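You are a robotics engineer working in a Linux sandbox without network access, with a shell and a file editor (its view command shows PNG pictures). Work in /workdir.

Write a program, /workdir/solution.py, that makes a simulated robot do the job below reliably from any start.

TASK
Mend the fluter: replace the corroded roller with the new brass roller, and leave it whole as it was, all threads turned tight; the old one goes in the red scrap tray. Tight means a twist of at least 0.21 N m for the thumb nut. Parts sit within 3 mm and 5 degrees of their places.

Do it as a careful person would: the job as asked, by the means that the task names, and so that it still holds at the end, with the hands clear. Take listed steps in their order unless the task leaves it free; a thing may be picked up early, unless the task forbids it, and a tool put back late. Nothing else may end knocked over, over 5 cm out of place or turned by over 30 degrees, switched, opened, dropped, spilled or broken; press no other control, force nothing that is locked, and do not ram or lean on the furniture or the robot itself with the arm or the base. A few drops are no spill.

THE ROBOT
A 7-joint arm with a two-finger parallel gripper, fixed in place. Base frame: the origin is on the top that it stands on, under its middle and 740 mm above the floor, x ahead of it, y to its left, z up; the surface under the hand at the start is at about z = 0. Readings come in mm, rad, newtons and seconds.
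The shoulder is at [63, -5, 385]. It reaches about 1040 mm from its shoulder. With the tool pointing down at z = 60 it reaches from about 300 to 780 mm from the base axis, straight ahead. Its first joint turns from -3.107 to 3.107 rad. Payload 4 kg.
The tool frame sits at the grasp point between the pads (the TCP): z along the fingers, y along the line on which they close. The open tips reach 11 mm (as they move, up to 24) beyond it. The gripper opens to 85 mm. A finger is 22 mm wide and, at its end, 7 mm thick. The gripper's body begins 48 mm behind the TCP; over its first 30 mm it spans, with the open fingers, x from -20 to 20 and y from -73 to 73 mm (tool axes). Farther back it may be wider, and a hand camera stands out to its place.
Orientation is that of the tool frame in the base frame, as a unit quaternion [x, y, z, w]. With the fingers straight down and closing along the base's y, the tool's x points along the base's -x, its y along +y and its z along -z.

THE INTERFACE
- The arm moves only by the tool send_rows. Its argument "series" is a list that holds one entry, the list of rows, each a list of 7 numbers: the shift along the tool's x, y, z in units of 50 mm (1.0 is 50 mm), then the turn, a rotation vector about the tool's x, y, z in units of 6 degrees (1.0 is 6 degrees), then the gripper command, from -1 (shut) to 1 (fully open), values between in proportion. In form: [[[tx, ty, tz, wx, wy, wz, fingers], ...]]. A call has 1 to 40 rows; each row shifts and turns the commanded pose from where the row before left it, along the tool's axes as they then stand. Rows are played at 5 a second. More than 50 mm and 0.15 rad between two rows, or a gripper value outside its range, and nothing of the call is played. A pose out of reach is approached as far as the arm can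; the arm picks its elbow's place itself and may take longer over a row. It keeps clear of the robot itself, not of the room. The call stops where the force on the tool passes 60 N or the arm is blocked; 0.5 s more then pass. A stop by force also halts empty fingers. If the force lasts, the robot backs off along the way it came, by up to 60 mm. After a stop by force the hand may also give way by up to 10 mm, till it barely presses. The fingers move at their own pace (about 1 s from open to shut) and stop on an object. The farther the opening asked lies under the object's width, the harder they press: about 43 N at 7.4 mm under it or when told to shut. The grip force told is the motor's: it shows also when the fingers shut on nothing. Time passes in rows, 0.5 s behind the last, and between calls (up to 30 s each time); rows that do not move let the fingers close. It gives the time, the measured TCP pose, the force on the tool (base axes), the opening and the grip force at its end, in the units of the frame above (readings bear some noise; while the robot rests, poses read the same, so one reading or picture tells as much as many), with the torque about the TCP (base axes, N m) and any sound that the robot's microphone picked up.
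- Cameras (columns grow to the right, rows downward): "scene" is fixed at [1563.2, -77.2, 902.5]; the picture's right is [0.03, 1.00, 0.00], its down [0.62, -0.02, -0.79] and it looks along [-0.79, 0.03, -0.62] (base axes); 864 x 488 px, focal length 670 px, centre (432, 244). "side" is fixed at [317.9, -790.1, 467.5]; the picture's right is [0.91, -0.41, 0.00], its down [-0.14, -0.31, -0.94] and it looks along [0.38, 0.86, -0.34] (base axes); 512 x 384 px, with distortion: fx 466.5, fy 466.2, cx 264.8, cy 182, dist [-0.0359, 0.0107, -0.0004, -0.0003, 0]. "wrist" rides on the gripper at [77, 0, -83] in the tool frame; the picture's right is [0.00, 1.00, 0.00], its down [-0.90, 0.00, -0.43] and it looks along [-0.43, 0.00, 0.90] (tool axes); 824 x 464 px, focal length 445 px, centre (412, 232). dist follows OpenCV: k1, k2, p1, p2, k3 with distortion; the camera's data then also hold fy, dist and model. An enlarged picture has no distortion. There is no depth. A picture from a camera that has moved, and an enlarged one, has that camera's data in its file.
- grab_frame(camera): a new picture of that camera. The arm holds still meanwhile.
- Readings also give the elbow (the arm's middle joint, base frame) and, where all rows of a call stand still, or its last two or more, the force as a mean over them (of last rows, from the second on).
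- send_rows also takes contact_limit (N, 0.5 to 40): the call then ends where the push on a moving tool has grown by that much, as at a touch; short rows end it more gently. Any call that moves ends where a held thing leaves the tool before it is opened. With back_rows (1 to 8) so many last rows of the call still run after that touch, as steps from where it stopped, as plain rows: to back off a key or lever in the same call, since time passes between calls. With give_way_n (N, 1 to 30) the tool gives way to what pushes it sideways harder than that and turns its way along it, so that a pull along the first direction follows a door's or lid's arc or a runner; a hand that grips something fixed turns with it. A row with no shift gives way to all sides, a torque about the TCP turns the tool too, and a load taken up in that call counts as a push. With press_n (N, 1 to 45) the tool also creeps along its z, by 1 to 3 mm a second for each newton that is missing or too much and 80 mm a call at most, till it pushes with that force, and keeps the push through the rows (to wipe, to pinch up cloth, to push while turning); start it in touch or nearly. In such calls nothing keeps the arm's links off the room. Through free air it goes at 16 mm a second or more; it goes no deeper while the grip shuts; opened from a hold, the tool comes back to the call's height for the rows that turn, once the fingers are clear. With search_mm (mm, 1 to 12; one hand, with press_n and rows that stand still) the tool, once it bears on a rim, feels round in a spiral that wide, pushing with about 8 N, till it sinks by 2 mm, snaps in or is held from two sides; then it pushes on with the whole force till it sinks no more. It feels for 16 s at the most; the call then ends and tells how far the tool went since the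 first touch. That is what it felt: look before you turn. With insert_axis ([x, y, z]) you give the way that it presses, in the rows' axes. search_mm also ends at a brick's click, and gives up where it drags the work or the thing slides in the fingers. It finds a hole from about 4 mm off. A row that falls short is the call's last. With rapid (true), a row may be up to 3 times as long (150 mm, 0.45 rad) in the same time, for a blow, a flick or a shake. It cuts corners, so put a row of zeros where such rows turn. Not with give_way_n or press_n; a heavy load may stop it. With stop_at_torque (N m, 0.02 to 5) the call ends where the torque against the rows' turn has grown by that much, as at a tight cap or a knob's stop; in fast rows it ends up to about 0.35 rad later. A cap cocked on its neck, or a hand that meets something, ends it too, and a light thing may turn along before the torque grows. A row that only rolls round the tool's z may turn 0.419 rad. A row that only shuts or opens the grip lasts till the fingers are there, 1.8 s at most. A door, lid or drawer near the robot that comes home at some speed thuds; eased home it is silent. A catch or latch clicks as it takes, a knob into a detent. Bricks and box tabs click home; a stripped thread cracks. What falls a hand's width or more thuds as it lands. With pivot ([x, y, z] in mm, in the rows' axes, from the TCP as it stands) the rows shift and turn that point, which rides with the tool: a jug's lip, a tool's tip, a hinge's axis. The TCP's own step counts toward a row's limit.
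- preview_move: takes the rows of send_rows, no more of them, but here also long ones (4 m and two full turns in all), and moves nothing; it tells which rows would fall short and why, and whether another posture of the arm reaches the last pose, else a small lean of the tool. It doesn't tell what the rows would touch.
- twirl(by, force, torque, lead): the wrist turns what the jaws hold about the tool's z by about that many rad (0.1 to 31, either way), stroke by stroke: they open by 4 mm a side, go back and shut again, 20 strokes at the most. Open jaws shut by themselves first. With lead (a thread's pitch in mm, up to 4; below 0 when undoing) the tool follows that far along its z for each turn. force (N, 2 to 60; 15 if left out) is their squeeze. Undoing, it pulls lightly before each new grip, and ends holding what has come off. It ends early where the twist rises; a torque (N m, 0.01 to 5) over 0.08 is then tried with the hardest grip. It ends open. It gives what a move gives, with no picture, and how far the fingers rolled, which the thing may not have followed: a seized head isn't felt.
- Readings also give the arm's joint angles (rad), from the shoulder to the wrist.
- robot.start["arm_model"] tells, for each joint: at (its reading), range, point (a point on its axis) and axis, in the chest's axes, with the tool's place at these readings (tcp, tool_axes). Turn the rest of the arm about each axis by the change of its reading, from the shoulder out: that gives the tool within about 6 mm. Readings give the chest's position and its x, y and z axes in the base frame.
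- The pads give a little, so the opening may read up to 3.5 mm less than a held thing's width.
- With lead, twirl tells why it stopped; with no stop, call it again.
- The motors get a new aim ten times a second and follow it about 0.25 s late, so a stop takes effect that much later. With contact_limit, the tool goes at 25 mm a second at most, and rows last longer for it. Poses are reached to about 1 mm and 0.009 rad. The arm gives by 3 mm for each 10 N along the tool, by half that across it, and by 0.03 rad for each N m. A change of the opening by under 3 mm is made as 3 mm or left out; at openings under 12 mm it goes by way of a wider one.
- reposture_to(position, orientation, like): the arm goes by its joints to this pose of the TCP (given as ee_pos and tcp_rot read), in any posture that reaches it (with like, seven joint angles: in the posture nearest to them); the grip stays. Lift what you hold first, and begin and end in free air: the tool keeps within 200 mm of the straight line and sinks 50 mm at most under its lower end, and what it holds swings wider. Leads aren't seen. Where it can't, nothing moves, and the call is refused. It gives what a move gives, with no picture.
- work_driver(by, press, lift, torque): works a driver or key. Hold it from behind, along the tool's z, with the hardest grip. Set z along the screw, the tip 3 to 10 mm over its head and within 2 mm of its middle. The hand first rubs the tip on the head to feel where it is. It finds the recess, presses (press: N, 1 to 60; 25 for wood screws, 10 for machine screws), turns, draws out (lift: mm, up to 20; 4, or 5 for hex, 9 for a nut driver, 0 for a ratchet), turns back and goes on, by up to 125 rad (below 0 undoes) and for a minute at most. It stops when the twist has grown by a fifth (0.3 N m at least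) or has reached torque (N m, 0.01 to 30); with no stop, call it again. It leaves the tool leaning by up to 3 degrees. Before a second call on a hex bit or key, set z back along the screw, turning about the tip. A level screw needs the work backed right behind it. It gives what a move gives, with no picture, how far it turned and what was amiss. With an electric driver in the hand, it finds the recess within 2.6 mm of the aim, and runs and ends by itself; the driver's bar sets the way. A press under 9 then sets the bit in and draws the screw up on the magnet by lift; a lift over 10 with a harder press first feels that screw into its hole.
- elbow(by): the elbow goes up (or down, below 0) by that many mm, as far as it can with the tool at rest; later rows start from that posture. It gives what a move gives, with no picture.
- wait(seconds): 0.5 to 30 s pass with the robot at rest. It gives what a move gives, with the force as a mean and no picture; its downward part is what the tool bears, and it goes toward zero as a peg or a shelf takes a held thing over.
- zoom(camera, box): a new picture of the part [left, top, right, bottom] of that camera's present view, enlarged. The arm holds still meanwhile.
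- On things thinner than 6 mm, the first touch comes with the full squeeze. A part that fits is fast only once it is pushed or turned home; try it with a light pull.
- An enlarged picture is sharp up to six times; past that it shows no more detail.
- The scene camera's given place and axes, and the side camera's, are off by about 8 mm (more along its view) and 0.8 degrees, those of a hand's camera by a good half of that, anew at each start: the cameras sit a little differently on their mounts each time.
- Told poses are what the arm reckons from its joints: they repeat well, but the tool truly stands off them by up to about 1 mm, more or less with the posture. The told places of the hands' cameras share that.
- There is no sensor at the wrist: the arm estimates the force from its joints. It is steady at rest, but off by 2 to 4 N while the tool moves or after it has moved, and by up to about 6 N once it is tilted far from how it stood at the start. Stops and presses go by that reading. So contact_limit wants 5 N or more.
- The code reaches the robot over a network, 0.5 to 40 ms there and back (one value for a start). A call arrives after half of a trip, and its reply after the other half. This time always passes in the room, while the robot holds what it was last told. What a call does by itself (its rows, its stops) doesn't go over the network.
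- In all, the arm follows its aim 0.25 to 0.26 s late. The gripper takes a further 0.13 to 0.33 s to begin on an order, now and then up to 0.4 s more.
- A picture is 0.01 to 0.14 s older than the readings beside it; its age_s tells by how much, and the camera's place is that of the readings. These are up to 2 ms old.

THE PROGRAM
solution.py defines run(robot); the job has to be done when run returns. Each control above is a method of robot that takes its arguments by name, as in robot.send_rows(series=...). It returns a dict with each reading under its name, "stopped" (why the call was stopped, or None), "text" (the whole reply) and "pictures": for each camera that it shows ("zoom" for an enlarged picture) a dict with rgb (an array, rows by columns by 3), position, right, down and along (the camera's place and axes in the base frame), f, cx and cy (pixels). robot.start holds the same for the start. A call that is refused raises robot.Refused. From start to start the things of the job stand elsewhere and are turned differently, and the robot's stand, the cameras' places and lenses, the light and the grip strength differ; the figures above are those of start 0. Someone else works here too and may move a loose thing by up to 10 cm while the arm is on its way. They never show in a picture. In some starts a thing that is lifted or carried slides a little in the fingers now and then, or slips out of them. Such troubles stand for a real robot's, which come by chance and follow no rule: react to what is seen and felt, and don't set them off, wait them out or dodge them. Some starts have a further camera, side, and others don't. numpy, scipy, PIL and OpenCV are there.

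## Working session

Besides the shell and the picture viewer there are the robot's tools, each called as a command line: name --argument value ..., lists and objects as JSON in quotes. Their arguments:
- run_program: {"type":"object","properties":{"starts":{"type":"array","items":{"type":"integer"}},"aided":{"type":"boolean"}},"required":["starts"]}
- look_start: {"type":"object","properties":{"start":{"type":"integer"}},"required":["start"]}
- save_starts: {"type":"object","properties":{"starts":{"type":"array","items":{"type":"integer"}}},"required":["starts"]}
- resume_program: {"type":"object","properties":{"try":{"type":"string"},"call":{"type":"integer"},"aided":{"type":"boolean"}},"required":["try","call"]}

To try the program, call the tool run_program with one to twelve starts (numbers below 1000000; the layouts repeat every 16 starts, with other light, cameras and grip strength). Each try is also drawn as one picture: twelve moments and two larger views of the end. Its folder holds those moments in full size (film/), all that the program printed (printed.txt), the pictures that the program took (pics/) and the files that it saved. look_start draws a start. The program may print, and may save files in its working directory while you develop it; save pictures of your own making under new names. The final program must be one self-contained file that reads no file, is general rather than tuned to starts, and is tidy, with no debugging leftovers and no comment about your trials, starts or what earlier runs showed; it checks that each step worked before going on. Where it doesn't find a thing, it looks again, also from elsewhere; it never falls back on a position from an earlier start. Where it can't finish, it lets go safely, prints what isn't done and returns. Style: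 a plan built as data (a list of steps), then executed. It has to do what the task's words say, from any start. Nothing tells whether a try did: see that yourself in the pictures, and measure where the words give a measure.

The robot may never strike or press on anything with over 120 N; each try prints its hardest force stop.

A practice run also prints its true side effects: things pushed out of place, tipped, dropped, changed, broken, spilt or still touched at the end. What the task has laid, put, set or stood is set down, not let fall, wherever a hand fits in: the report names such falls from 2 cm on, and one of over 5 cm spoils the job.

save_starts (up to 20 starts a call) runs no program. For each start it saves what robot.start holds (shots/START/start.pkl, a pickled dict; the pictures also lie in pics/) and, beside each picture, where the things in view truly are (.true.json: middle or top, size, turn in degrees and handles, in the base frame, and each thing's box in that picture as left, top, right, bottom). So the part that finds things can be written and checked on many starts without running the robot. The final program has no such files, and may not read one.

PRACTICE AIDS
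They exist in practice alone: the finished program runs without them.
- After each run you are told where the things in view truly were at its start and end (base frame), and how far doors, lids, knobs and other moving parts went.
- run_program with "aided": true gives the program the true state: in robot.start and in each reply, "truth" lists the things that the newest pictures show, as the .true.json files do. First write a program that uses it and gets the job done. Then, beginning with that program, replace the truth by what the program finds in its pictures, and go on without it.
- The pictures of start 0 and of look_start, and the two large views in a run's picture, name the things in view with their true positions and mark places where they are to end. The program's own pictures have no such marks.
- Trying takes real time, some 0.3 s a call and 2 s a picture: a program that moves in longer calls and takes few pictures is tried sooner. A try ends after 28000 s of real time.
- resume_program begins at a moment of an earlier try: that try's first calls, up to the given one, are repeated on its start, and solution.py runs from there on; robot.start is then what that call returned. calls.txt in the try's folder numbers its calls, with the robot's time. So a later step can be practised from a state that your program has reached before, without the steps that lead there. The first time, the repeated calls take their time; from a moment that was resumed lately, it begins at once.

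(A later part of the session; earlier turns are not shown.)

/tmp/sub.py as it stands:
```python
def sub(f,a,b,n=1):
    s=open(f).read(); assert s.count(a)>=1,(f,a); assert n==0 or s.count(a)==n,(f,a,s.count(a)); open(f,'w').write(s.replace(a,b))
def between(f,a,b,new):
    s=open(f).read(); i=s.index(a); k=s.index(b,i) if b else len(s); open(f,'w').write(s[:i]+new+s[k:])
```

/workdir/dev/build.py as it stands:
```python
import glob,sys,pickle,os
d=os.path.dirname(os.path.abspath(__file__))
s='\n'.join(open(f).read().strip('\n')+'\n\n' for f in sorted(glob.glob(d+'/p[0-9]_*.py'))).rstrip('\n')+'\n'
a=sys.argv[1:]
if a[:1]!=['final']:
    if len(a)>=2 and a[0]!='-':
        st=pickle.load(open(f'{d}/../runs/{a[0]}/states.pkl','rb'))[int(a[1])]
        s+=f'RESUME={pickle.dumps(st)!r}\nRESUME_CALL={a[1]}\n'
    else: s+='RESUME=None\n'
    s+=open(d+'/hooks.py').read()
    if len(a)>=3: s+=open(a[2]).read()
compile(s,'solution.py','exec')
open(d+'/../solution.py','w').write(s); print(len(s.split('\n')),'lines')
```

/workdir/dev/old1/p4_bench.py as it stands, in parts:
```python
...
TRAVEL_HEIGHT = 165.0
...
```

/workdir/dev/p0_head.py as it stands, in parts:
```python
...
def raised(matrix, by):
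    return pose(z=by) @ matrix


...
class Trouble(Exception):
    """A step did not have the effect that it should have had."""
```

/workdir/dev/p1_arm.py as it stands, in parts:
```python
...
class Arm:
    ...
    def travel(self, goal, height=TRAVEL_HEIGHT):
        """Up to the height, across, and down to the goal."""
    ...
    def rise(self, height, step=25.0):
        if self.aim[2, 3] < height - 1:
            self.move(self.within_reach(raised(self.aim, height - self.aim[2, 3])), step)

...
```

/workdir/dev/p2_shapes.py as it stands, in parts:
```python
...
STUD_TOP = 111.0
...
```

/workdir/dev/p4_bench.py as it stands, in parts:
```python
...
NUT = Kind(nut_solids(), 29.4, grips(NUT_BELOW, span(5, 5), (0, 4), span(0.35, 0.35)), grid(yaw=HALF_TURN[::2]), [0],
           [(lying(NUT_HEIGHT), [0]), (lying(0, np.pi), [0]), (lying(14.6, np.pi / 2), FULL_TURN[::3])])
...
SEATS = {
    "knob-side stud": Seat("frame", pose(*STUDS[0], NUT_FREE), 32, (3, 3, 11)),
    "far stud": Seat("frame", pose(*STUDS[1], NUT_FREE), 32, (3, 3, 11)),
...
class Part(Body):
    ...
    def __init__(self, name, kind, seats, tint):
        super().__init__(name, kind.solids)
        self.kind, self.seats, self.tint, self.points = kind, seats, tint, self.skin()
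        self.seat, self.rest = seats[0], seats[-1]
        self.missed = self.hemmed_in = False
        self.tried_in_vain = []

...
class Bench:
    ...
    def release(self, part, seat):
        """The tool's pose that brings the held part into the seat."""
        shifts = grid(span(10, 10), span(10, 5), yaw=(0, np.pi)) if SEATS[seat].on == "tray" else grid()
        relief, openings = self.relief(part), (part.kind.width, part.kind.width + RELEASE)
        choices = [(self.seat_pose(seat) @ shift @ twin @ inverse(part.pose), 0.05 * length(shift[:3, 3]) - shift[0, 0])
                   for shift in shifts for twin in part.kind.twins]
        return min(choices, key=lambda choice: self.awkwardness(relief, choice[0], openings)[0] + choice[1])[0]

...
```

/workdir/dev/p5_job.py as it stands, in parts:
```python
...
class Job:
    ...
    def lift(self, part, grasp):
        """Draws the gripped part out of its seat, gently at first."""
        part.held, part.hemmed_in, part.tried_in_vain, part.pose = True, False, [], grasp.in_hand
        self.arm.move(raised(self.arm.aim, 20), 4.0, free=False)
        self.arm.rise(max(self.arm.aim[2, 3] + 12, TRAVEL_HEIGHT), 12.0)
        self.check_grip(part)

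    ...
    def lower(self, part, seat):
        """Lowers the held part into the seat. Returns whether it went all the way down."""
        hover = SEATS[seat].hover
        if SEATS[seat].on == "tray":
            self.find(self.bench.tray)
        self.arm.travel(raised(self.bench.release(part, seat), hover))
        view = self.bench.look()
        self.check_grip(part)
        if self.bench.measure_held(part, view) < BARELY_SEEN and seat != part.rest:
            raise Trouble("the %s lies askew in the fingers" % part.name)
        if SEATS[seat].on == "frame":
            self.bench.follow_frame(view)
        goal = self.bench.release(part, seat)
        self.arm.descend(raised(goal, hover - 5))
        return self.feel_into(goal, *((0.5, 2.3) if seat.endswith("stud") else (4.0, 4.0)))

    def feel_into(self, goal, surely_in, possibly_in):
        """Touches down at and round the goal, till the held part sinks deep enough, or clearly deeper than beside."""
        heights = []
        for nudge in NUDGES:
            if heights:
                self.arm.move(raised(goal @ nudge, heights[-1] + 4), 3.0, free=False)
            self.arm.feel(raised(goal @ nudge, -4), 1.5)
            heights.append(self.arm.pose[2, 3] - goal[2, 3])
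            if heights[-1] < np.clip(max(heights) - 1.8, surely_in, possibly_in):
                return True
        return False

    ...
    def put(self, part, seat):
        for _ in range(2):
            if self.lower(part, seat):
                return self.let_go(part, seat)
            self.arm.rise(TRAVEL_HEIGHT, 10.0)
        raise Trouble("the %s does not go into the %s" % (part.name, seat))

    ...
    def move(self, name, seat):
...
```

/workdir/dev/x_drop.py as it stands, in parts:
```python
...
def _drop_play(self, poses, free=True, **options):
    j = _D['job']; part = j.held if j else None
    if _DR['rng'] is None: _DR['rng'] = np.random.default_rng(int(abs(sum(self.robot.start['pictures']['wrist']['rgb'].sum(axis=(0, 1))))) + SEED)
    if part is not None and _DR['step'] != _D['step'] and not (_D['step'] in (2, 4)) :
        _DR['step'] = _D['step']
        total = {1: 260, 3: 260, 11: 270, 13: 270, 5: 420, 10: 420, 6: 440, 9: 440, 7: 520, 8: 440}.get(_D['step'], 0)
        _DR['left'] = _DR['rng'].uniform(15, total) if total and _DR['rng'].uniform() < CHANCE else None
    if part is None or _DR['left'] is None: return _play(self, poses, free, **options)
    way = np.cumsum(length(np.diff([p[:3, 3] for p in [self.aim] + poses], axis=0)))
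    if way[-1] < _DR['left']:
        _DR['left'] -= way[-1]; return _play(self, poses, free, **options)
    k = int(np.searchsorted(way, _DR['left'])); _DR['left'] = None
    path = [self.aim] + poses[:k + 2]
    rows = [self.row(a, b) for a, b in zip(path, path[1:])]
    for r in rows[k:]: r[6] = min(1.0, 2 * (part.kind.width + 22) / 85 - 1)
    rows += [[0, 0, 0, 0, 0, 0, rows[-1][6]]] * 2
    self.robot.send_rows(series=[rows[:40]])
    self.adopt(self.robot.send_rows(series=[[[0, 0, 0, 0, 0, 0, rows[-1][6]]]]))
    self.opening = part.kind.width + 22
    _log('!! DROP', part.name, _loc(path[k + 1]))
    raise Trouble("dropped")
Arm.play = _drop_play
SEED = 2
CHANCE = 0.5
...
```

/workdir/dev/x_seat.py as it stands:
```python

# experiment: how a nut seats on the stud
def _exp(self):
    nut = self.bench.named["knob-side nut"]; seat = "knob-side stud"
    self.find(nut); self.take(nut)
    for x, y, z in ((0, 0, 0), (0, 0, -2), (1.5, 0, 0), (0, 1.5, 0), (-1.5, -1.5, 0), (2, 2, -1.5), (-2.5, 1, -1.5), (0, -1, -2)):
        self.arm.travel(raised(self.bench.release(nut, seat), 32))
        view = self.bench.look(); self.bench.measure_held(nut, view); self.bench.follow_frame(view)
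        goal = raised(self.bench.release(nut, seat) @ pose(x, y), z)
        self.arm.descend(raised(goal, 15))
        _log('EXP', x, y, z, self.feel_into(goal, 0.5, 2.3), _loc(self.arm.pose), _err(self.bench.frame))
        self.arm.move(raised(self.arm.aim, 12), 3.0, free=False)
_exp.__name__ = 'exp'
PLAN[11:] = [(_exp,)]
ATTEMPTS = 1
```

View /workdir/runs/025_start2/film.png

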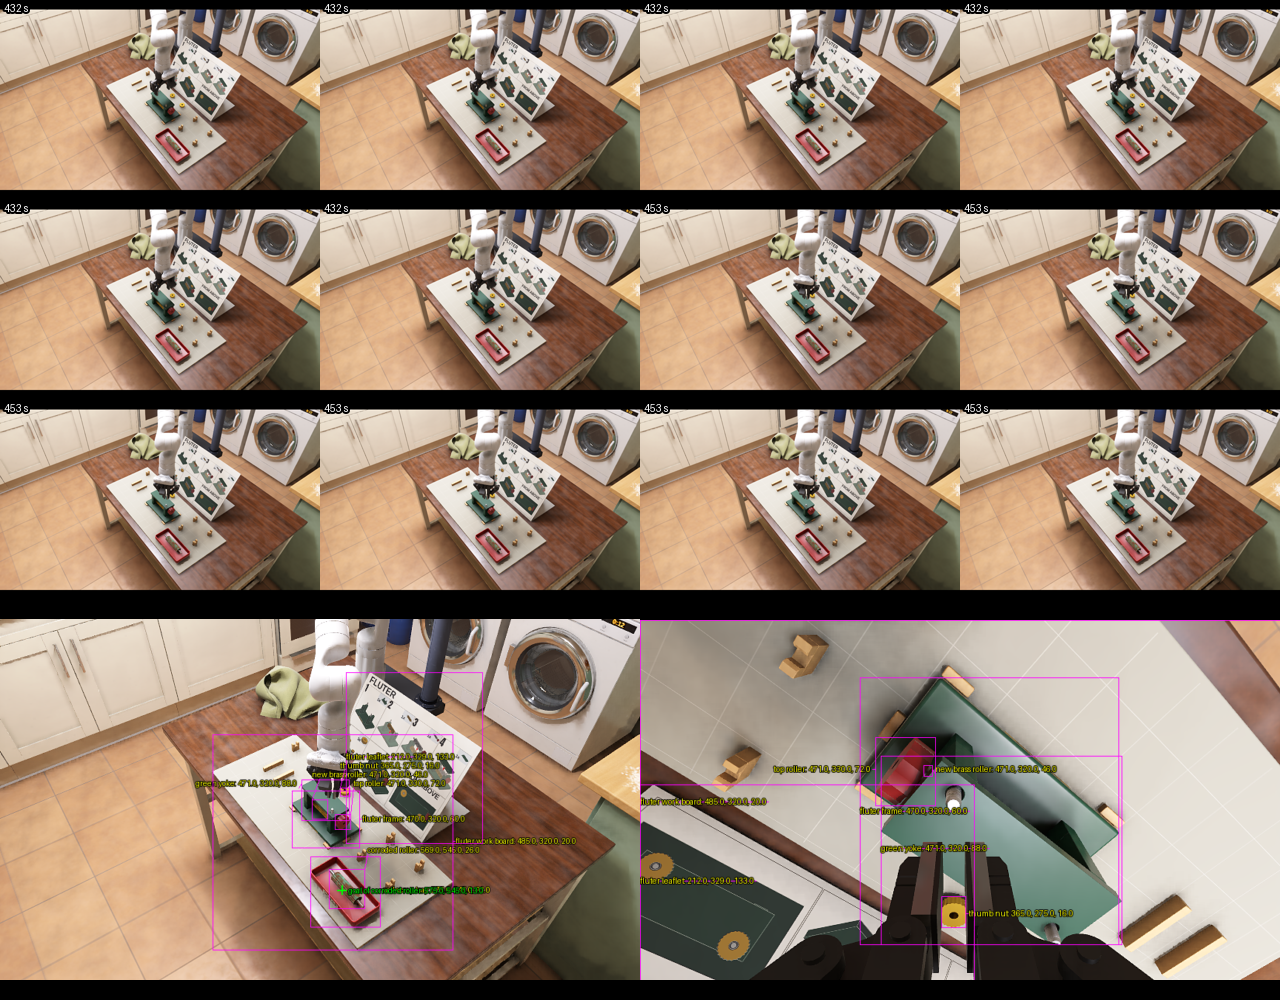

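```bash
cd /workdir; for r in runs/01[0-9]_* runs/02[0-5]_*; do [ -f $r/log.txt ] && awk -v r=$(basename $r) '/STEP/{s=$4" "$6" "$7" "$8; t0=$2} /grip |comes_off True/{tg=$2} /TROUBLE.*slipped/{printf "%s | %s | dt %.1f | %s %s %s\n", r, s, $2-tg, $13,$14,$15; w=1} /spot/{if(w){print "      -> ", $0; w=0}}' $r/log.txt; done | tr -s ' ' | cut -c1-130
```

```text
019_start2 | 15 far nut far | dt 6.5 | fingers [-0.6, 104.5,
 -> 498 1045.1 spot far nut 2 0.92 [11.0, 103.2, 10.2, 90.0, -0.0] up -1.00 ERR [0.2, -1.2, 1.2] yaw 71.0 tilt 180
020_start0 | 7 corroded roller scrap | dt 2.2 | fingers [0.2, -0.4,
 -> 174 345.8 spot corroded roller 2 0.91 [0.4, 0.5, 46.0, -0.0, -0.0] up 1.00 ERR [0.3, 1.0, 0.0] yaw -0.0 tilt 13
020_start10 | 4 far nut far | dt 10.6 | fingers [-45.0, 104.4,
 -> 120 275.6 spot far nut 2 0.97 [-49.4, 109.4, 24.7, 45.0, -0.0] up 1.00 ERR [-0.2, -0.8, 1.7] yaw -12.0 tilt 0
020_start10 | 5 yoke bars [-0.4, | dt 2.8 | fingers [-0.2, -0.6,
 -> 161 337.1 spot yoke 2 0.66 [31.9, 194.7, 20.4, 1.7, -0.0] up 1.00 ERR [32.9, 194.9, -92.3] yaw 0.7 tilt 13
020_start14 | 2 knob-side nut knob-side | dt 6.1 | fingers [44.5, 105.4,
 -> 61 137.7 spot knob-side nut 2 0.96 [43.6, 98.6, 23.4, 135.1, -0.0] up 1.00 ERR [-0.8, -0.1, 0.4] yaw -54.0 tilt 0
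021_start14 | 2 knob-side nut knob-side | dt 3.8 | fingers [51.7, 22.4,
 -> 61 134.8 spot knob-side nut 2 0.97 [59.2, 5.6, 114.3, -45.0, -0.0] up 1.00 ERR [-0.4, -0.5, 1.3] yaw 33.0 tilt 0
021_start14 | 4 far nut far | dt 3.4 | fingers [-95.7, 144.2,
021_start23 | 11 knob-side nut knob-side | dt 2.7 | fingers [92.6, 106.1,
 -> 559 1013.7 spot knob-side nut 2 0.95 [85.7, 100.8, 24.0, -45.1, -0.0] up 1.00 ERR [0.3, 0.0, 1.0] yaw 61.0 tilt 0
022_start0 | 9 top roller upper | dt 2.2 | fingers [-235.6, 94.0,
 -> 321 596.5 spot top roller 2 0.94 [-234.2, 94.9, 33.6, -0.0, -0.0] up 1.00 ERR [0.3, 0.9, 0.6] yaw -0.1 tilt 13
022_start10 | 2 knob-side nut knob-side | dt 4.6 | fingers [50.8, 39.3,
 -> 61 129.6 spot knob-side nut 2 0.93 [52.0, 24.6, 113.3, 45.1, 0.0] up 1.00 ERR [0.0, -0.0, 0.3] yaw -30.0 tilt 0
022_start10 | 4 far nut far | dt 11.5 | fingers [-45.6, 105.4,
 -> 139 304.6 spot far nut 2 0.95 [-45.8, 106.0, 23.2, 45.1, -0.0] up 1.00 ERR [-0.1, -0.5, 0.2] yaw -32.0 tilt 0
022_start10 | 5 yoke bars [-0.4, | dt 3.0 | fingers [-103.8, -56.4,
 -> 202 413.3 spot yoke 2 0.90 [-115.8, -39.4, 32.0, -21.7, 0.0] up 1.00 ERR [0.4, -0.2, 0.3] yaw 0.2 tilt 1
022_start10 | 8 brass roller lower | dt 3.2 | fingers [224.9, -5.5,
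 -> 357 682.1 spot brass roller 2 0.90 [225.4, -4.5, 33.0, -0.3, -0.0] up 1.00 ERR [0.1, -0.4, -0.0] yaw -0.4 tilt 13
022_start23 | 4 far nut far | dt 5.5 | fingers [-45.9, 90.7,
 -> 135 289.6 spot far nut 2 0.89 [-76.7, 62.2, 17.2, -167.9, 5.0] up -0.86 ERR [0.8, 0.2, 1.3] yaw -62.0 tilt 151
022_start23 | 4 far nut far | dt 3.8 | fingers [-27.8, 113.7,
 -> 221 461.9 spot far nut 2 0.98 [-27.4, 100.5, 9.2, 135.1, 0.0] up -1.00 ERR [1.5, 0.3, 0.2] yaw -25.0 tilt 180
022_start23 | 10 yoke top of | dt 4.9 | fingers [-141.2, -2.7,
 -> 503 950.1 spot yoke 2 0.97 [-221.7, -5.7, 34.9, -0.7, 0.0] up 1.00 ERR [0.2, -0.4, 1.2] yaw 0.2 tilt 0
022_start23 | 11 knob-side nut knob-side | dt 2.8 | fingers [80.8, 105.7,
 -> 604 1146.5 spot knob-side nut 2 0.96 [90.4, 107.2, 10.1, -44.9, 0.0] up -1.00 ERR [1.2, 0.4, 1.1] yaw 89.0 tilt 180
022_start5 | 11 knob-side nut knob-side | dt 1.2 | fingers [40.1, -105.2,
 -> 345 662.6 spot knob-side nut 2 0.93 [40.0, -104.6, 23.6, 89.9, -0.0] up 1.00 ERR [-0.4, 0.3, 0.6] yaw -45.0 tilt 0
023_start33 | 2 knob-side nut knob-side | dt 4.2 | fingers [50.3, 34.4,
 -> 64 137.2 spot knob-side nut 2 0.96 [52.0, 19.0, 114.3, -89.9, -0.0] up 1.00 
023_start33 | 8 brass roller lower | dt 3.0 | fingers [224.7, -5.0,
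 -> 225 430.9 spot brass roller 2 0.96 [225.7, -4.7, 33.5, -0.0, -0.0] up 1.00 
023_start33 | 10 yoke top of | dt 3.3 | fingers [-234.9, -5.8,
 -> 288 536.3 spot yoke 2 0.97 [-233.8, -6.3, 34.5, 0.0, 0.0] up 1.00 
023_start35 | 9 top roller upper | dt 5.3 | fingers [-92.2, 36.9,
 -> 220 426.0 spot top roller 2 0.94 [-172.2, 70.7, 25.4, 11.1, 3.2] up 1.00 
023_start37 | 7 corroded roller scrap | dt 5.7 | fingers [143.0, -4.2,
 -> 174 353.1 spot corroded roller 2 0.91 [117.2, 131.6, 21.6, -48.4, 0.0] up 1.00 
023_start37 | 8 brass roller lower | dt 2.1 | fingers [226.9, -6.3,
 -> 220 426.0 spot brass roller 2 0.97 [225.1, -3.9, 33.0, -0.0, 0.0] up 1.00 
023_start37 | 13 far nut far | dt 5.2 | fingers [-55.6, 16.3,
 -> 364 732.3 spot far nut 2 0.68 [195.3, -115.0, 54.2, -179.7, -0.0] up -0.04 
023_start39 | 7 corroded roller scrap | dt 2.6 | fingers [-0.6, 0.1,
 -> 177 360.1 spot corroded roller 2 0.60 [0.5, 0.8, 46.0, 0.0, -0.0] up 1.00 
023_start39 | 8 brass roller lower | dt 4.0 | the fingers [224.8,
 -> 223 438.5 spot brass roller 2 0.95 [225.6, -4.1, 33.0, -0.0, 0.0] up 1.00 
023_start40 | 8 brass roller lower | dt 5.0 | fingers [141.2, -3.8,
 -> 201 394.9 spot brass roller 2 0.91 [196.7, -46.7, 21.3, 6.0, -0.0] up 1.00 
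023_start41 | 9 top roller upper | dt 5.3 | fingers [-72.9, 28.7,
 -> 229 453.6 spot top roller 2 0.91 [-153.5, 91.6, 21.9, 60.9, -0.0] up 1.00 
023_start41 | 14 far nut far | dt 5.3 | fingers [-54.5, 16.1,
 -> 472 1016.6 spot far nut 2 0.90 [-146.2, 12.0, 9.2, 44.8, 0.0] up -1.00 
023_start41 | 14 far nut far | dt 3.5 | fingers [-71.6, 106.2,
 -> 515 1110.9 spot far nut 2 0.79 [-85.6, 106.1, 23.4, -90.3, 0.0] up -0.00 
025_start2 | 11 [0.3, 0.9, -0.7, | dt 6.0 | fingers [54.9, -18.1,
```

```bash
cd /workdir/dev; cat > /tmp/e2.py <<'EOF'
import sys; sys.path.insert(0,'/tmp')
from sub import *
B='/workdir/dev/p4_bench.py'; J='/workdir/dev/p5_job.py'
sub(B,'''NUT_FREE), 32,''','''NUT_FREE), 16,''',2)
sub(B,'''        self.missed = self.hemmed_in = False
        self.tried''','''        self.carried_at = STUD_TOP + 38 if kind is NUT else TRAVEL_HEIGHT
        self.missed = self.hemmed_in = False
        self.tried''')
sub(J,'''        self.arm.move(raised(self.arm.aim, 20), 4.0, free=False)
        self.arm.rise(max(self.arm.aim[2, 3] + 12, TRAVEL_HEIGHT), 12.0)
''','''        rise = max(part.carried_at - self.arm.aim[2, 3], 13)
        height = self.arm.aim[2, 3] + rise
        self.arm.move(raised(self.arm.aim, min(rise, 20)), 4.0, free=False)
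        self.arm.rise(height, 12.0)
''')
sub(J,'''        self.arm.travel(raised(self.bench.release(part, seat), hover))
''','''        self.arm.travel(raised(self.bench.release(part, seat), hover), part.carried_at)
''')
sub(J,'''            self.arm.rise(TRAVEL_HEIGHT, 10.0)
        raise Trouble("the %s does not go''','''            self.arm.rise(part.carried_at, 10.0)
        raise Trouble("the %s does not go''')
EOF
python3 /tmp/e2.py; sed -i 's/self.arm.travel(raised(self.bench.release(nut, seat), 32))/self.arm.travel(raised(self.bench.release(nut, seat), 16), 149)/; s/raised(goal, 15)/raised(goal, 11)/' x_seat.py; python3 build.py 014_start2 241 x_seat.py
```

```text
1822 lines
```

resume_program --try "014_start2" --call 241 --aided true

```text
start 2: the program ran to its end; ended at 585 s after 113 calls; force stops 0; side effects: fl nut1 is still touched; picture: runs/026_start2/film.png
truly, at the start (base frame, mm): new brass roller middle [476.0, 545.0, 33.0], turned 90.0 degrees; top roller middle [469.0, 329.0, 72.0], turned 90.0 degrees; green yoke middle [470.0, 320.0, 88.0], turned 90.0 degrees; thumb nut middle [453.0, 265.0, 106.0], turned 90.0 degrees; thumb nut middle [487.0, 375.0, 106.0], turned 90.0 degrees; corroded roller middle [470.0, 320.0, 46.0], turned 90.0 degrees; red scrap tray top [575.0, 545.0, 13.0], turned 90.0 degrees; fluter frame middle [470.0, 320.0, 60.0], turned 90.0 degrees; fluter work board middle [485.0, 320.0, 20.0], turned 90.0 degrees; fluter leaflet middle [212.0, 329.0, 133.0], turned 91.0 degrees
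truly, at the end (base frame, mm): new brass roller middle [471.0, 320.0, 46.0], turned 90.0 degrees; top roller middle [471.0, 330.0, 72.0], turned 90.0 degrees; green yoke middle [471.0, 320.0, 88.0], turned 90.0 degrees; thumb nut middle [365.0, 275.0, 16.0], turned 76.0 degrees; thumb nut middle [487.0, 376.0, 125.0], turned 84.0 degrees; corroded roller middle [569.0, 545.0, 26.0], turned 90.0 degrees; red scrap tray top [575.0, 545.0, 13.0], turned 90.0 degrees; fluter frame middle [471.0, 320.0, 60.0], turned 90.0 degrees; fluter work board middle [485.0, 320.0, 20.0], turned 90.0 degrees; red scrap tray middle [575.0, 545.0, 22.0], turned 90.0 degrees; fluter leaflet middle [212.0, 329.0, 133.0], turned 91.0 degrees
The fluter is mended, and the corroded roller lies in the scrap tray.
```

```bash
cd /workdir; grep -E "EXP|feel|held|TROUBLE|CRASH" runs/026_start2/log.txt | cut -c1-150
```

```text
 243  437.4     feel False [46.7, 103.7, 94.5, -39.9, -0.1] goal z 95.0 [-0.5, 0.0, -1.0]
 246  440.1     feel False [46.6, 103.6, 70.0, -39.9, 0.0] goal z 70.0 [0.3, -1.1, -0.3]
 247  442.4     feel False [46.3, 103.6, 34.5, -39.9, -0.1] goal z 35.0 [0.0, 0.4, 0.2]
 253  451.1   held knob-side nut 0.94 [-0.2, 0.2, 11.9, -0.0] ERR [-0.4, 0.5, -0.0] yaw -41.0 tilt 1
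 254  452.2     feel False [55.6, -17.3, 143.9, -50.1, -0.1] goal z 144.0 [-0.2, 0.6, -1.2]
 255  455.0     feel True [55.0, -17.1, 131.9, -50.1, -0.1] goal z 129.0 [-0.1, 0.1, 0.2]
 255  455.0 EXP 0 0 0 True [55.0, -17.1, 131.9, -50.1, -0.1] ERR [0.4, -0.9, 0.0] yaw -0.1 tilt 0
 257  457.5     feel False [55.5, -17.7, 148.4, -50.1, -0.1] goal z 149.0 [0.7, -1.2, -2.4]
 259  458.2   held knob-side nut 0.95 [-0.6, 0.3, 11.8, -0.0] ERR [-1.0, 0.2, -0.7] yaw -42.1 tilt 0
 260  459.4     feel False [55.7, -18.0, 141.6, -50.1, -0.1] goal z 141.9 [-0.4, -0.3, -2.2]
 261  461.6     feel True [55.5, -17.8, 134.9, -50.1, -0.1] goal z 126.9 [0.5, -0.9, -1.1]
 263  464.4     feel True [56.9, -18.7, 136.1, -50.1, -0.1] goal z 126.9 [-1.0, -0.5, -0.6]
 265  467.7     feel True [55.1, -17.3, 131.7, -50.1, 0.0] goal z 126.9 [0.8, -0.2, -0.3]
 265  467.7 EXP 0 0 -2 True [55.1, -17.3, 131.7, -50.1, 0.0] ERR [0.6, -0.7, 0.1] yaw -0.1 tilt 0
 267  470.1     feel False [55.5, -17.1, 148.9, -50.1, -0.1] goal z 148.9 [-0.4, -0.7, -1.6]
 269  470.8   held knob-side nut 0.99 [-0.9, 0.3, 11.7, -0.0] ERR [-0.2, 0.0, -1.3] yaw -43.1 tilt 0
 270  471.9     feel False [57.5, -18.5, 143.4, -50.0, -0.1] goal z 143.8 [-0.6, 0.9, -0.9]
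 271  474.4     feel True [57.8, -19.0, 135.9, -50.1, -0.1] goal z 128.8 [-0.5, -0.1, -0.3]
 273  477.2     feel True [58.8, -20.1, 136.0, -50.1, -0.1] goal z 128.8 [-0.9, 0.5, -0.9]
 275  480.2     feel True [56.3, -17.7, 135.1, -50.1, -0.1] goal z 128.8 [-0.2, -0.6, -1.8]
 277  482.9     feel True [57.4, -20.5, 135.9, -50.1, -0.1] goal z 128.8 [1.0, -1.7, 0.5]
 279  485.9     feel True [57.8, -17.7, 136.1, -50.1, -0.1] goal z 128.8 [0.0, -0.6, -1.5]
 281  488.8     feel True [56.1, -19.7, 136.1, -50.0, -0.1] goal z 128.8 [0.0, -0.5, -1.1]
 283  491.6     feel True [59.1, -18.9, 135.8, -50.1, -0.1] goal z 128.8 [0.1, -0.7, -1.1]
 285  494.5     feel True [57.6, -19.0, 135.8, -50.1, -0.1] goal z 128.8 [-1.5, -1.6, -0.4]
 287  497.3     feel True [59.2, -21.5, 135.9, -50.1, -0.1] goal z 128.8 [-0.8, 0.0, -1.9]
 289  500.9     feel True [55.3, -17.4, 131.4, -50.1, -0.1] goal z 128.8 [-0.6, -1.8, 0.0]
 289  500.9 EXP 1.5 0 0 True [55.3, -17.4, 131.4, -50.1, -0.1] ERR [0.6, -0.6, 0.1] yaw -0.1 tilt 0
 291  503.3     feel False [56.4, -18.0, 148.6, -50.0, 0.0] goal z 148.8 [-0.1, -1.3, -2.1]
 293  504.0   held knob-side nut 1.00 [-1.1, 0.3, 11.6, -0.1] ERR [-0.5, 0.3, -0.3] yaw -43.0 tilt 0
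 294  505.2     feel False [55.7, -19.6, 144.1, -50.0, 0.0] goal z 143.7 [-0.3, -1.0, -1.2]
 295  507.7     feel True [55.6, -18.1, 134.6, -50.0, -0.3] goal z 128.7 [-1.5, -1.7, -0.5]
 297  510.5     feel True [56.9, -20.5, 135.9, -50.0, 0.0] goal z 128.7 [0.9, -0.6, -0.4]
 299  513.6     feel False [55.4, -17.8, 131.6, -50.0, 0.1] goal z 128.7 [-1.4, 0.7, 2.7]
 299  513.6 EXP 0 1.5 0 True [55.4, -17.8, 131.6, -50.0, 0.1] ERR [0.5, -0.7, 0.1] yaw -0.1 tilt 0
 301  515.9     feel False [56.8, -18.5, 148.6, -50.0, 0.0] goal z 148.7 [0.3, -0.7, -2.4]
 303  516.6   held knob-side nut 0.99 [-1.2, 0.3, 11.6, -0.1] ERR [-0.1, 0.8, -1.2] yaw -43.0 tilt 0
 304  517.8     feel False [56.3, -16.4, 143.3, -50.0, 0.0] goal z 143.6 [-0.8, -0.5, -1.3]
 305  520.3     feel False [55.6, -17.8, 131.4, -50.1, 0.1] goal z 128.6 [1.7, -3.9, 2.4]
 305  520.3 EXP -1.5 -1.5 0 True [55.6, -17.8, 131.4, -50.1, 0.1] ERR [0.4, 0.2, 0.1] yaw -0.2 tilt 0
 307  522.7     feel False [56.7, -18.7, 149.3, -50.1, 0.2] goal z 148.6 [1.3, -0.4, -2.4]
 309  523.4   held knob-side nut 1.00 [-1.1, 0.3, 11.5, -0.1] ERR [-0.4, 0.6, -0.6] yaw -44.1 tilt 0
 310  524.5     feel False [56.1, -20.9, 141.6, -50.1, 0.1] goal z 142.1 [-0.6, 0.0, -0.9]
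 311  526.7     feel True [55.7, -21.1, 136.0, -50.1, 0.1] goal z 127.1 [-0.6, -0.5, 0.3]
 313  529.6     feel True [57.1, -22.3, 136.0, -50.1, 0.1] goal z 127.1 [0.8, -0.6, -0.7]
 315  532.4     feel True [55.5, -20.1, 135.9, -50.1, 0.1] goal z 127.1 [-0.7, -1.3, -0.7]
 317  535.2     feel True [56.1, -23.4, 135.8, -50.1, 0.2] goal z 127.1 [0.1, -0.4, -0.7]
 319  538.0     feel True [57.0, -20.0, 135.9, -50.1, 0.2] goal z 127.1 [0.6, 0.4, 0.1]
 321  540.8     feel True [55.1, -21.5, 136.0, -50.1, 0.1] goal z 127.1 [-0.4, -0.3, 0.6]
 323  543.6     feel True [57.8, -21.0, 135.8, -50.1, 0.1] goal z 127.1 [-0.5, 0.4, 0.2]
 325  546.4     feel True [56.6, -21.8, 135.8, -50.1, 0.1] goal z 127.1 [-0.5, -0.6, 0.8]
 327  549.2     feel True [58.5, -23.1, 135.7, -50.1, 0.1] goal z 127.1 [0.2, -1.7, -0.1]
 329  552.2     feel True [55.3, -18.5, 134.5, -50.1, 0.1] goal z 127.1 [-0.1, 0.1, -0.2]
 331  555.2     feel True [55.3, -24.1, 135.8, -50.1, 0.1] goal z 127.1 [0.1, 0.0, -0.5]
 333  558.3     feel True [57.2, -19.1, 135.8, -50.1, 0.1] goal z 127.1 [-0.5, 0.6, -0.4]
 335  561.3     feel True [54.2, -21.8, 135.9, -50.1, 0.1] goal z 127.1 [-1.6, -0.7, -1.2]
 337  564.5     feel True [59.4, -21.0, 135.6, -50.1, 0.1] goal z 127.1 [0.0, -1.4, -1.1]
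 337  564.5 EXP 2 2 -1.5 False [59.4, -21.0, 135.6, -50.1, 0.1] ERR [0.6, -0.0, 0.1] yaw -0.2 tilt 0
 339  566.6     feel False [56.8, -19.3, 148.5, -50.1, 0.2] goal z 148.6 [1.6, 0.6, -2.2]
 341  567.3   held knob-side nut 1.00 [-1.1, 0.3, 11.5, -0.1] ERR [0.2, 0.0, -1.2] yaw -44.1 tilt 1
 342  568.5     feel False [53.9, -17.0, 141.7, -50.1, 0.1] goal z 142.1 [0.3, -0.4, -1.9]
 343  570.8     feel True [55.3, -17.4, 131.3, -50.1, 0.2] goal z 127.1 [0.6, 0.7, -0.7]
 343  570.8 EXP -2.5 1 -1.5 True [55.3, -17.4, 131.3, -50.1, 0.2] ERR [0.6, 0.2, 0.1] yaw -0.2 tilt 0
 345  573.1     feel False [56.6, -18.4, 148.5, -50.1, 0.2] goal z 148.6 [-0.9, -0.5, -2.8]
 347  573.8   held knob-side nut 0.99 [-1.0, 0.3, 11.5, -0.1] ERR [-0.2, 0.6, -1.1] yaw -44.1 tilt 0
 348  575.0     feel False [57.1, -17.6, 141.9, -50.1, 0.1] goal z 141.5 [-0.1, -0.9, -1.8]
 349  577.1     feel True [57.8, -17.7, 135.9, -50.1, 0.1] goal z 126.5 [-0.8, -0.7, -0.1]
 351  579.9     feel True [58.3, -19.0, 135.8, -50.1, 0.1] goal z 126.5 [-0.6, -1.9, -0.6]
 353  583.2     feel True [55.4, -17.6, 131.1, -50.2, 0.2] goal z 126.5 [2.3, -1.5, -0.3]
 353  583.2 EXP 0 -1 -2 True [55.4, -17.6, 131.1, -50.2, 0.2] ERR [0.6, 0.2, 0.1] yaw -0.1 tilt 0
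```

```bash
cd /workdir/dev; sed -i 's/np.clip(max(heights) - 1.8, surely_in/np.clip(max(heights) - 2.3, surely_in/' p5_job.py; sed -i 's/^SEED = 2/SEED = 3/; s/total = {1: 260, 3: 260, 11: 270, 13: 270,/total = {1: 230, 3: 230, 11: 235, 13: 235,/' x_drop.py; python3 build.py - - x_drop.py
```

```text
1841 lines
```

run_program --starts '[1,7,19,25,10,28,4,16,30,6]' --aided true

```text
start 1: the program ran to its end; ended at 1219 s after 596 calls; force stops 0; side effects: none; picture: runs/027_start1/film.png
truly, at the start (base frame, mm): new brass roller middle [476.0, 545.0, 33.0], turned 90.0 degrees; top roller middle [469.0, 329.0, 72.0], turned 90.0 degrees; green yoke middle [470.0, 320.0, 88.0], turned 90.0 degrees; thumb nut middle [453.0, 265.0, 106.0], turned 90.0 degrees; thumb nut middle [487.0, 375.0, 106.0], turned 90.0 degrees; corroded roller middle [470.0, 320.0, 46.0], turned 90.0 degrees; red scrap tray top [575.0, 545.0, 13.0], turned 90.0 degrees; fluter leaflet middle [186.0, 332.0, 133.0], turned 95.0 degrees; fluter frame middle [470.0, 320.0, 60.0], turned 90.0 degrees
truly, at the end (base frame, mm): new brass roller middle [470.0, 322.0, 46.0], turned 90.0 degrees; top roller middle [470.0, 330.0, 72.0], turned 90.0 degrees; green yoke middle [470.0, 321.0, 88.0], turned 90.0 degrees; thumb nut middle [453.0, 266.0, 106.0], turned -168.0 degrees; thumb nut middle [487.0, 376.0, 106.0], turned -21.0 degrees; corroded roller middle [578.0, 536.0, 26.0], turned 91.0 degrees; red scrap tray top [575.0, 545.0, 13.0], turned 90.0 degrees; fluter frame middle [470.0, 321.0, 60.0], turned 90.0 degrees; fluter work board middle [485.0, 320.0, 20.0], turned 90.0 degrees; red scrap tray middle [575.0, 545.0, 22.0], turned 90.0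 degrees; fluter leaflet middle [186.0, 332.0, 133.0], turned 95.0 degrees
The fluter is mended, and the corroded roller lies in the scrap tray.

start 7: the program ran to its end; ended at 993 s after 497 calls; force stops 0; side effects: none; picture: runs/027_start7/film.png
truly, at the start (base frame, mm): new brass roller middle [722.0, 49.0, 33.0], turned 45.0 degrees; top roller middle [565.0, -99.0, 72.0], turned 45.0 degrees; green yoke middle [559.0, -106.0, 88.0], turned 45.0 degrees; thumb nut middle [508.0, -133.0, 106.0], turned 45.0 degrees; thumb nut middle [610.0, -79.0, 106.0], turned 45.0 degrees; corroded roller middle [558.0, -106.0, 46.0], turned 45.0 degrees; red scrap tray top [792.0, -21.0, 13.0], turned 45.0 degrees; fluter leaflet middle [359.0, 70.0, 133.0], turned 43.0 degrees; fluter frame middle [559.0, -106.0, 60.0], turned 45.0 degrees; fluter work board middle [569.0, -117.0, 20.0], turned 45.0 degrees
truly, at the end (base frame, mm): new brass roller middle [558.0, -105.0, 46.0], turned 45.0 degrees; top roller middle [565.0, -98.0, 72.0], turned 45.0 degrees; green yoke middle [559.0, -106.0, 88.0], turned 45.0 degrees; thumb nut middle [507.0, -132.0, 106.0], turned 60.0 degrees; thumb nut middle [609.0, -79.0, 106.0], turned -112.0 degrees; corroded roller middle [782.0, -25.0, 26.0], turned 45.0 degrees; red scrap tray top [792.0, -21.0, 13.0], turned 45.0 degrees; fluter frame middle [558.0, -105.0, 60.0], turned 45.0 degrees; fluter work board middle [569.0, -116.0, 20.0], turned 45.0 degrees; red scrap tray middle [792.0, -21.0, 22.0], turned 45.0 degrees; fluter leaflet middle [359.0, 70.0, 133.0], turned 43.0 degrees
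The fluter is mended, and the corroded roller lies in the scrap tray.

start 19: the program ran to its end; ended at 1095 s after 557 calls; force stops 0; side effects: fl lower was dropped, not set down; fl nut1 was dropped, not set down; fl worn was dropped, not set down; picture: runs/027_start19/film.png
truly, at the start (base frame, mm): new brass roller middle [375.0, 156.0, 33.0], turned 135.0 degrees; top roller middle [523.0, -1.0, 72.0], turned 135.0 degrees; green yoke middle [530.0, -7.0, 88.0], turned 135.0 degrees; thumb nut middle [557.0, -58.0, 106.0], turned 135.0 degrees; thumb nut middle [503.0, 44.0, 106.0], turned 135.0 degrees; corroded roller middle [530.0, -7.0, 46.0], turned 135.0 degrees; red scrap tray top [487.0, 200.0, 13.0], turned 131.0 degrees; fluter frame middle [530.0, -7.0, 60.0], turned 135.0 degrees; fluter leaflet middle [360.0, -240.0, 133.0], turned 142.0 degrees; fluter work board middle [541.0, 4.0, 20.0], turned 135.0 degrees
truly, at the end (base frame, mm): new brass roller middle [531.0, -8.0, 46.0], turned -45.0 degrees; top roller middle [524.0, 1.0, 72.0], turned 135.0 degrees; green yoke middle [531.0, -6.0, 88.0], turned 135.0 degrees; thumb nut middle [557.0, -58.0, 106.0], turned 18.0 degrees; thumb nut middle [504.0, 44.0, 106.0], turned 148.0 degrees; corroded roller middle [487.0, 201.0, 26.0], turned 131.0 degrees; red scrap tray top [487.0, 200.0, 13.0], turned 131.0 degrees; fluter frame middle [531.0, -7.0, 60.0], turned 135.0 degrees; fluter work board middle [541.0, 4.0, 20.0], turned 135.0 degrees; red scrap tray middle [487.0, 200.0, 22.0], turned 131.0 degrees
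The fluter is mended, and the corroded roller lies in the scrap tray.

start 25: the program ran to its end; ended at 1293 s after 624 calls; force stops 0; side effects: none; picture: runs/027_start25/film.png
truly, at the start (base frame, mm): new brass roller middle [375.0, 227.0, 33.0], turned 135.0 degrees; top roller middle [523.0, 70.0, 72.0], turned 135.0 degrees; green yoke middle [530.0, 64.0, 88.0], turned 135.0 degrees; thumb nut middle [557.0, 13.0, 106.0], turned 135.0 degrees; thumb nut middle [503.0, 115.0, 106.0], turned 135.0 degrees; corroded roller middle [530.0, 63.0, 46.0], turned 135.0 degrees; red scrap tray top [432.0, 305.0, 13.0], turned -54.0 degrees; fluter frame middle [530.0, 64.0, 60.0], turned 135.0 degrees; fluter work board middle [541.0, 74.0, 20.0], turned 135.0 degrees; fluter leaflet middle [353.0, -177.0, 133.0], turned 129.0 degrees; red scrap tray middle [432.0, 305.0, 22.0], turned -54.0 degrees
truly, at the end (base frame, mm): new brass roller middle [531.0, 63.0, 46.0], turned 135.0 degrees; top roller middle [523.0, 71.0, 72.0], turned 135.0 degrees; green yoke middle [530.0, 65.0, 88.0], turned 135.0 degrees; thumb nut middle [557.0, 13.0, 106.0], turned 109.0 degrees; thumb nut middle [504.0, 115.0, 106.0], turned 118.0 degrees; corroded roller middle [433.0, 305.0, 26.0], turned 126.0 degrees; red scrap tray top [432.0, 305.0, 13.0], turned -54.0 degrees; fluter frame middle [530.0, 64.0, 60.0], turned 135.0 degrees; fluter work board middle [541.0, 74.0, 20.0], turned 135.0 degrees; red scrap tray middle [432.0, 305.0, 22.0], turned -54.0 degrees
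The fluter is mended, and the corroded roller lies in the scrap tray.

start 10: the program ran to its end; ended at 1040 s after 506 calls; force stops 0; side effects: none; picture: runs/027_start10/film.png
truly, at the start (base frame, mm): new brass roller middle [446.0, 156.0, 33.0], turned 135.0 degrees; top roller middle [594.0, -1.0, 72.0], turned 135.0 degrees; green yoke middle [601.0, -7.0, 88.0], turned 135.0 degrees; thumb nut middle [628.0, -58.0, 106.0], turned 135.0 degrees; thumb nut middle [574.0, 44.0, 106.0], turned 135.0 degrees; corroded roller middle [601.0, -7.0, 46.0], turned 135.0 degrees; red scrap tray top [522.0, 210.0, 13.0], turned 121.0 degrees; fluter leaflet middle [479.0, -261.0, 133.0], turned 137.0 degrees; fluter frame middle [601.0, -7.0, 60.0], turned 135.0 degrees; fluter work board middle [612.0, 4.0, 20.0], turned 135.0 degrees; red scrap tray middle [522.0, 210.0, 22.0], turned 121.0 degrees
truly, at the end (base frame, mm): new brass roller middle [601.0, -6.0, 46.0], turned 135.0 degrees; top roller middle [595.0, 2.0, 72.0], turned 135.0 degrees; green yoke middle [602.0, -6.0, 88.0], turned 135.0 degrees; thumb nut middle [628.0, -57.0, 106.0], turned 71.0 degrees; thumb nut middle [575.0, 45.0, 106.0], turned 93.0 degrees; corroded roller middle [523.0, 210.0, 26.0], turned 121.0 degrees; red scrap tray top [522.0, 210.0, 13.0], turned 121.0 degrees; fluter frame middle [601.0, -6.0, 60.0], turned 135.0 degrees; fluter work board middle [612.0, 4.0, 20.0], turned 135.0 degrees; red scrap tray middle [522.0, 210.0, 22.0], turned 121.0 degrees; fluter leaflet middle [479.0, -261.0, 133.0], turned 137.0 degrees
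The fluter is mended, and the corroded roller lies in the scrap tray.

start 28: the program ran to its end; ended at 1204 s after 598 calls; force stops 0; side effects: none; picture: runs/027_start28/film.png
truly, at the start (base frame, mm): new brass roller middle [722.0, 49.0, 33.0], turned 45.0 degrees; top roller middle [565.0, -99.0, 72.0], turned 45.0 degrees; green yoke middle [559.0, -106.0, 88.0], turned 45.0 degrees; thumb nut middle [508.0, -133.0, 106.0], turned 45.0 degrees; thumb nut middle [610.0, -79.0, 106.0], turned 45.0 degrees; corroded roller middle [558.0, -106.0, 46.0], turned 45.0 degrees; red scrap tray top [792.0, -21.0, 13.0], turned 45.0 degrees; fluter leaflet middle [344.0, 122.0, 133.0], turned 42.0 degrees; fluter frame middle [559.0, -106.0, 60.0], turned 45.0 degrees; fluter work board middle [569.0, -117.0, 20.0], turned 45.0 degrees
truly, at the end (base frame, mm): new brass roller middle [560.0, -106.0, 46.0], turned 45.0 degrees; top roller middle [566.0, -100.0, 72.0], turned 45.0 degrees; green yoke middle [558.0, -106.0, 88.0], turned 45.0 degrees; thumb nut middle [508.0, -113.0, 38.0], turned -21.0 degrees; thumb nut middle [610.0, -80.0, 106.0], turned 73.0 degrees; corroded roller middle [784.0, -30.0, 26.0], turned 45.0 degrees; red scrap tray top [792.0, -21.0, 13.0], turned 45.0 degrees; fluter frame middle [559.0, -106.0, 60.0], turned 45.0 degrees; fluter work board middle [569.0, -117.0, 20.0], turned 45.0 degrees; fluter leaflet middle [344.0, 122.0, 133.0], turned 42.0 degrees; red scrap tray middle [792.0, -21.0, 22.0], turned 45.0 degrees
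Stopped: the far nut is not to be seen. Not done:
  move far nut: far stud
  tighten far nut: far stud
  confirm corroded roller: scrap tray
  withdraw

start 4: the program ran to its end; ended at 918 s after 444 calls; force stops 0; side effects: none; picture: runs/027_start4/film.png
truly, at the start (base frame, mm): new brass roller middle [476.0, 545.0, 33.0], turned 90.0 degrees; top roller middle [469.0, 329.0, 72.0], turned 90.0 degrees; green yoke middle [470.0, 320.0, 88.0], turned 90.0 degrees; thumb nut middle [453.0, 265.0, 106.0], turned 90.0 degrees; thumb nut middle [487.0, 375.0, 106.0], turned 90.0 degrees; corroded roller middle [470.0, 320.0, 46.0], turned 90.0 degrees; red scrap tray top [583.0, 410.0, 13.0], turned 89.0 degrees; fluter leaflet middle [197.0, 302.0, 133.0], turned 94.0 degrees; fluter frame middle [470.0, 320.0, 60.0], turned 90.0 degrees; fluter work board middle [485.0, 320.0, 20.0], turned 90.0 degrees; red scrap tray middle [583.0, 410.0, 22.0], turned 89.0 degrees
truly, at the end (base frame, mm): new brass roller middle [470.0, 321.0, 46.0], turned 90.0 degrees; top roller middle [471.0, 331.0, 72.0], turned 90.0 degrees; green yoke middle [471.0, 320.0, 88.0], turned 90.0 degrees; thumb nut middle [453.0, 266.0, 106.0], turned 47.0 degrees; thumb nut middle [488.0, 376.0, 106.0], turned -13.0 degrees; corroded roller middle [583.0, 408.0, 26.0], turned 90.0 degrees; red scrap tray top [583.0, 410.0, 13.0], turned 89.0 degrees; fluter frame middle [471.0, 321.0, 60.0], turned 90.0 degrees; red scrap tray middle [583.0, 410.0, 22.0], turned 89.0 degrees; fluter work board middle [485.0, 320.0, 20.0], turned 90.0 degrees; fluter leaflet middle [197.0, 302.0, 133.0], turned 94.0 degrees
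The fluter is mended, and the corroded roller lies in the scrap tray.

start 16: the program ran to its end; ended at 1041 s after 497 calls; force stops 0; side effects: none; picture: runs/027_start16/film.png
truly, at the start (base frame, mm): new brass roller middle [722.0, 49.0, 33.0], turned 45.0 degrees; top roller middle [565.0, -99.0, 72.0], turned 45.0 degrees; green yoke middle [559.0, -106.0, 88.0], turned 45.0 degrees; thumb nut middle [508.0, -133.0, 106.0], turned 45.0 degrees; thumb nut middle [610.0, -79.0, 106.0], turned 45.0 degrees; corroded roller middle [558.0, -106.0, 46.0], turned 45.0 degrees; red scrap tray top [792.0, -21.0, 13.0], turned 45.0 degrees; fluter frame middle [559.0, -106.0, 60.0], turned 45.0 degrees; fluter work board middle [569.0, -117.0, 20.0], turned 45.0 degrees; fluter leaflet middle [353.0, 88.0, 133.0], turned 40.0 degrees; red scrap tray middle [792.0, -21.0, 22.0], turned 45.0 degrees
truly, at the end (base frame, mm): new brass roller middle [558.0, -105.0, 46.0], turned 45.0 degrees; top roller middle [566.0, -99.0, 72.0], turned 45.0 degrees; green yoke middle [559.0, -106.0, 88.0], turned 45.0 degrees; thumb nut middle [508.0, -133.0, 106.0], turned 11.0 degrees; thumb nut middle [609.0, -79.0, 106.0], turned 70.0 degrees; corroded roller middle [781.0, -25.0, 26.0], turned 45.0 degrees; red scrap tray top [792.0, -21.0, 13.0], turned 45.0 degrees; fluter frame middle [558.0, -106.0, 60.0], turned 45.0 degrees; fluter work board middle [569.0, -116.0, 20.0], turned 45.0 degrees; red scrap tray middle [792.0, -21.0, 22.0], turned 45.0 degrees; fluter leaflet middle [353.0, 88.0, 133.0], turned 40.0 degrees
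The fluter is mended, and the corroded roller lies in the scrap tray.

start 30: the program ran to its end; ended at 973 s after 413 calls; force stops 0; side effects: none; picture: runs/027_start30/film.png
truly, at the start (base frame, mm): new brass roller middle [722.0, 49.0, 33.0], turned 45.0 degrees; top roller middle [565.0, -99.0, 72.0], turned 45.0 degrees; green yoke middle [559.0, -106.0, 88.0], turned 45.0 degrees; thumb nut middle [508.0, -133.0, 106.0], turned 45.0 degrees; thumb nut middle [610.0, -79.0, 106.0], turned 45.0 degrees; corroded roller middle [558.0, -106.0, 46.0], turned 45.0 degrees; red scrap tray top [798.0, -5.0, 13.0], turned 48.0 degrees; fluter leaflet middle [359.0, 70.0, 133.0], turned 45.0 degrees; fluter frame middle [559.0, -106.0, 60.0], turned 45.0 degrees; fluter work board middle [569.0, -117.0, 20.0], turned 45.0 degrees; red scrap tray middle [798.0, -5.0, 22.0], turned 48.0 degrees
truly, at the end (base frame, mm): new brass roller middle [557.0, -106.0, 46.0], turned 45.0 degrees; top roller middle [566.0, -99.0, 72.0], turned 45.0 degrees; green yoke middle [560.0, -106.0, 88.0], turned 45.0 degrees; thumb nut middle [508.0, -133.0, 106.0], turned 74.0 degrees; thumb nut middle [610.0, -79.0, 106.0], turned 55.0 degrees; corroded roller middle [798.0, -9.0, 26.0], turned 47.0 degrees; red scrap tray top [799.0, -5.0, 13.0], turned 48.0 degrees; fluter frame middle [559.0, -106.0, 60.0], turned 45.0 degrees; fluter work board middle [569.0, -116.0, 20.0], turned 45.0 degrees; red scrap tray middle [799.0, -5.0, 22.0], turned 48.0 degrees; fluter leaflet middle [359.0, 70.0, 133.0], turned 45.0 degrees
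The fluter is mended, and the corroded roller lies in the scrap tray.

start 6: the program ran to its end; ended at 964 s after 488 calls; force stops 0; side effects: none; picture: runs/027_start6/film.png
truly, at the start (base frame, mm): new brass roller middle [476.0, 545.0, 33.0], turned 90.0 degrees; top roller middle [469.0, 329.0, 72.0], turned 90.0 degrees; green yoke middle [470.0, 320.0, 88.0], turned 90.0 degrees; thumb nut middle [453.0, 265.0, 106.0], turned 90.0 degrees; thumb nut middle [487.0, 375.0, 106.0], turned 90.0 degrees; corroded roller middle [470.0, 320.0, 46.0], turned 90.0 degrees; red scrap tray top [575.0, 545.0, 13.0], turned 90.0 degrees; fluter leaflet middle [189.0, 339.0, 133.0], turned 96.0 degrees; fluter frame middle [470.0, 320.0, 60.0], turned 90.0 degrees
truly, at the end (base frame, mm): new brass roller middle [470.0, 320.0, 46.0], turned 90.0 degrees; top roller middle [471.0, 330.0, 72.0], turned 90.0 degrees; green yoke middle [470.0, 319.0, 88.0], turned 90.0 degrees; thumb nut middle [453.0, 265.0, 106.0], turned 85.0 degrees; thumb nut middle [487.0, 375.0, 106.0], turned 67.0 degrees; corroded roller middle [577.0, 531.0, 26.0], turned 91.0 degrees; red scrap tray top [575.0, 545.0, 13.0], turned 90.0 degrees; fluter frame middle [470.0, 320.0, 60.0], turned 90.0 degrees; fluter work board middle [485.0, 320.0, 20.0], turned 90.0 degrees; red scrap tray middle [575.0, 545.0, 22.0], turned 90.0 degrees; fluter leaflet middle [189.0, 339.0, 133.0], turned 96.0 degrees
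The fluter is mended, and the corroded roller lies in the scrap tray.
```

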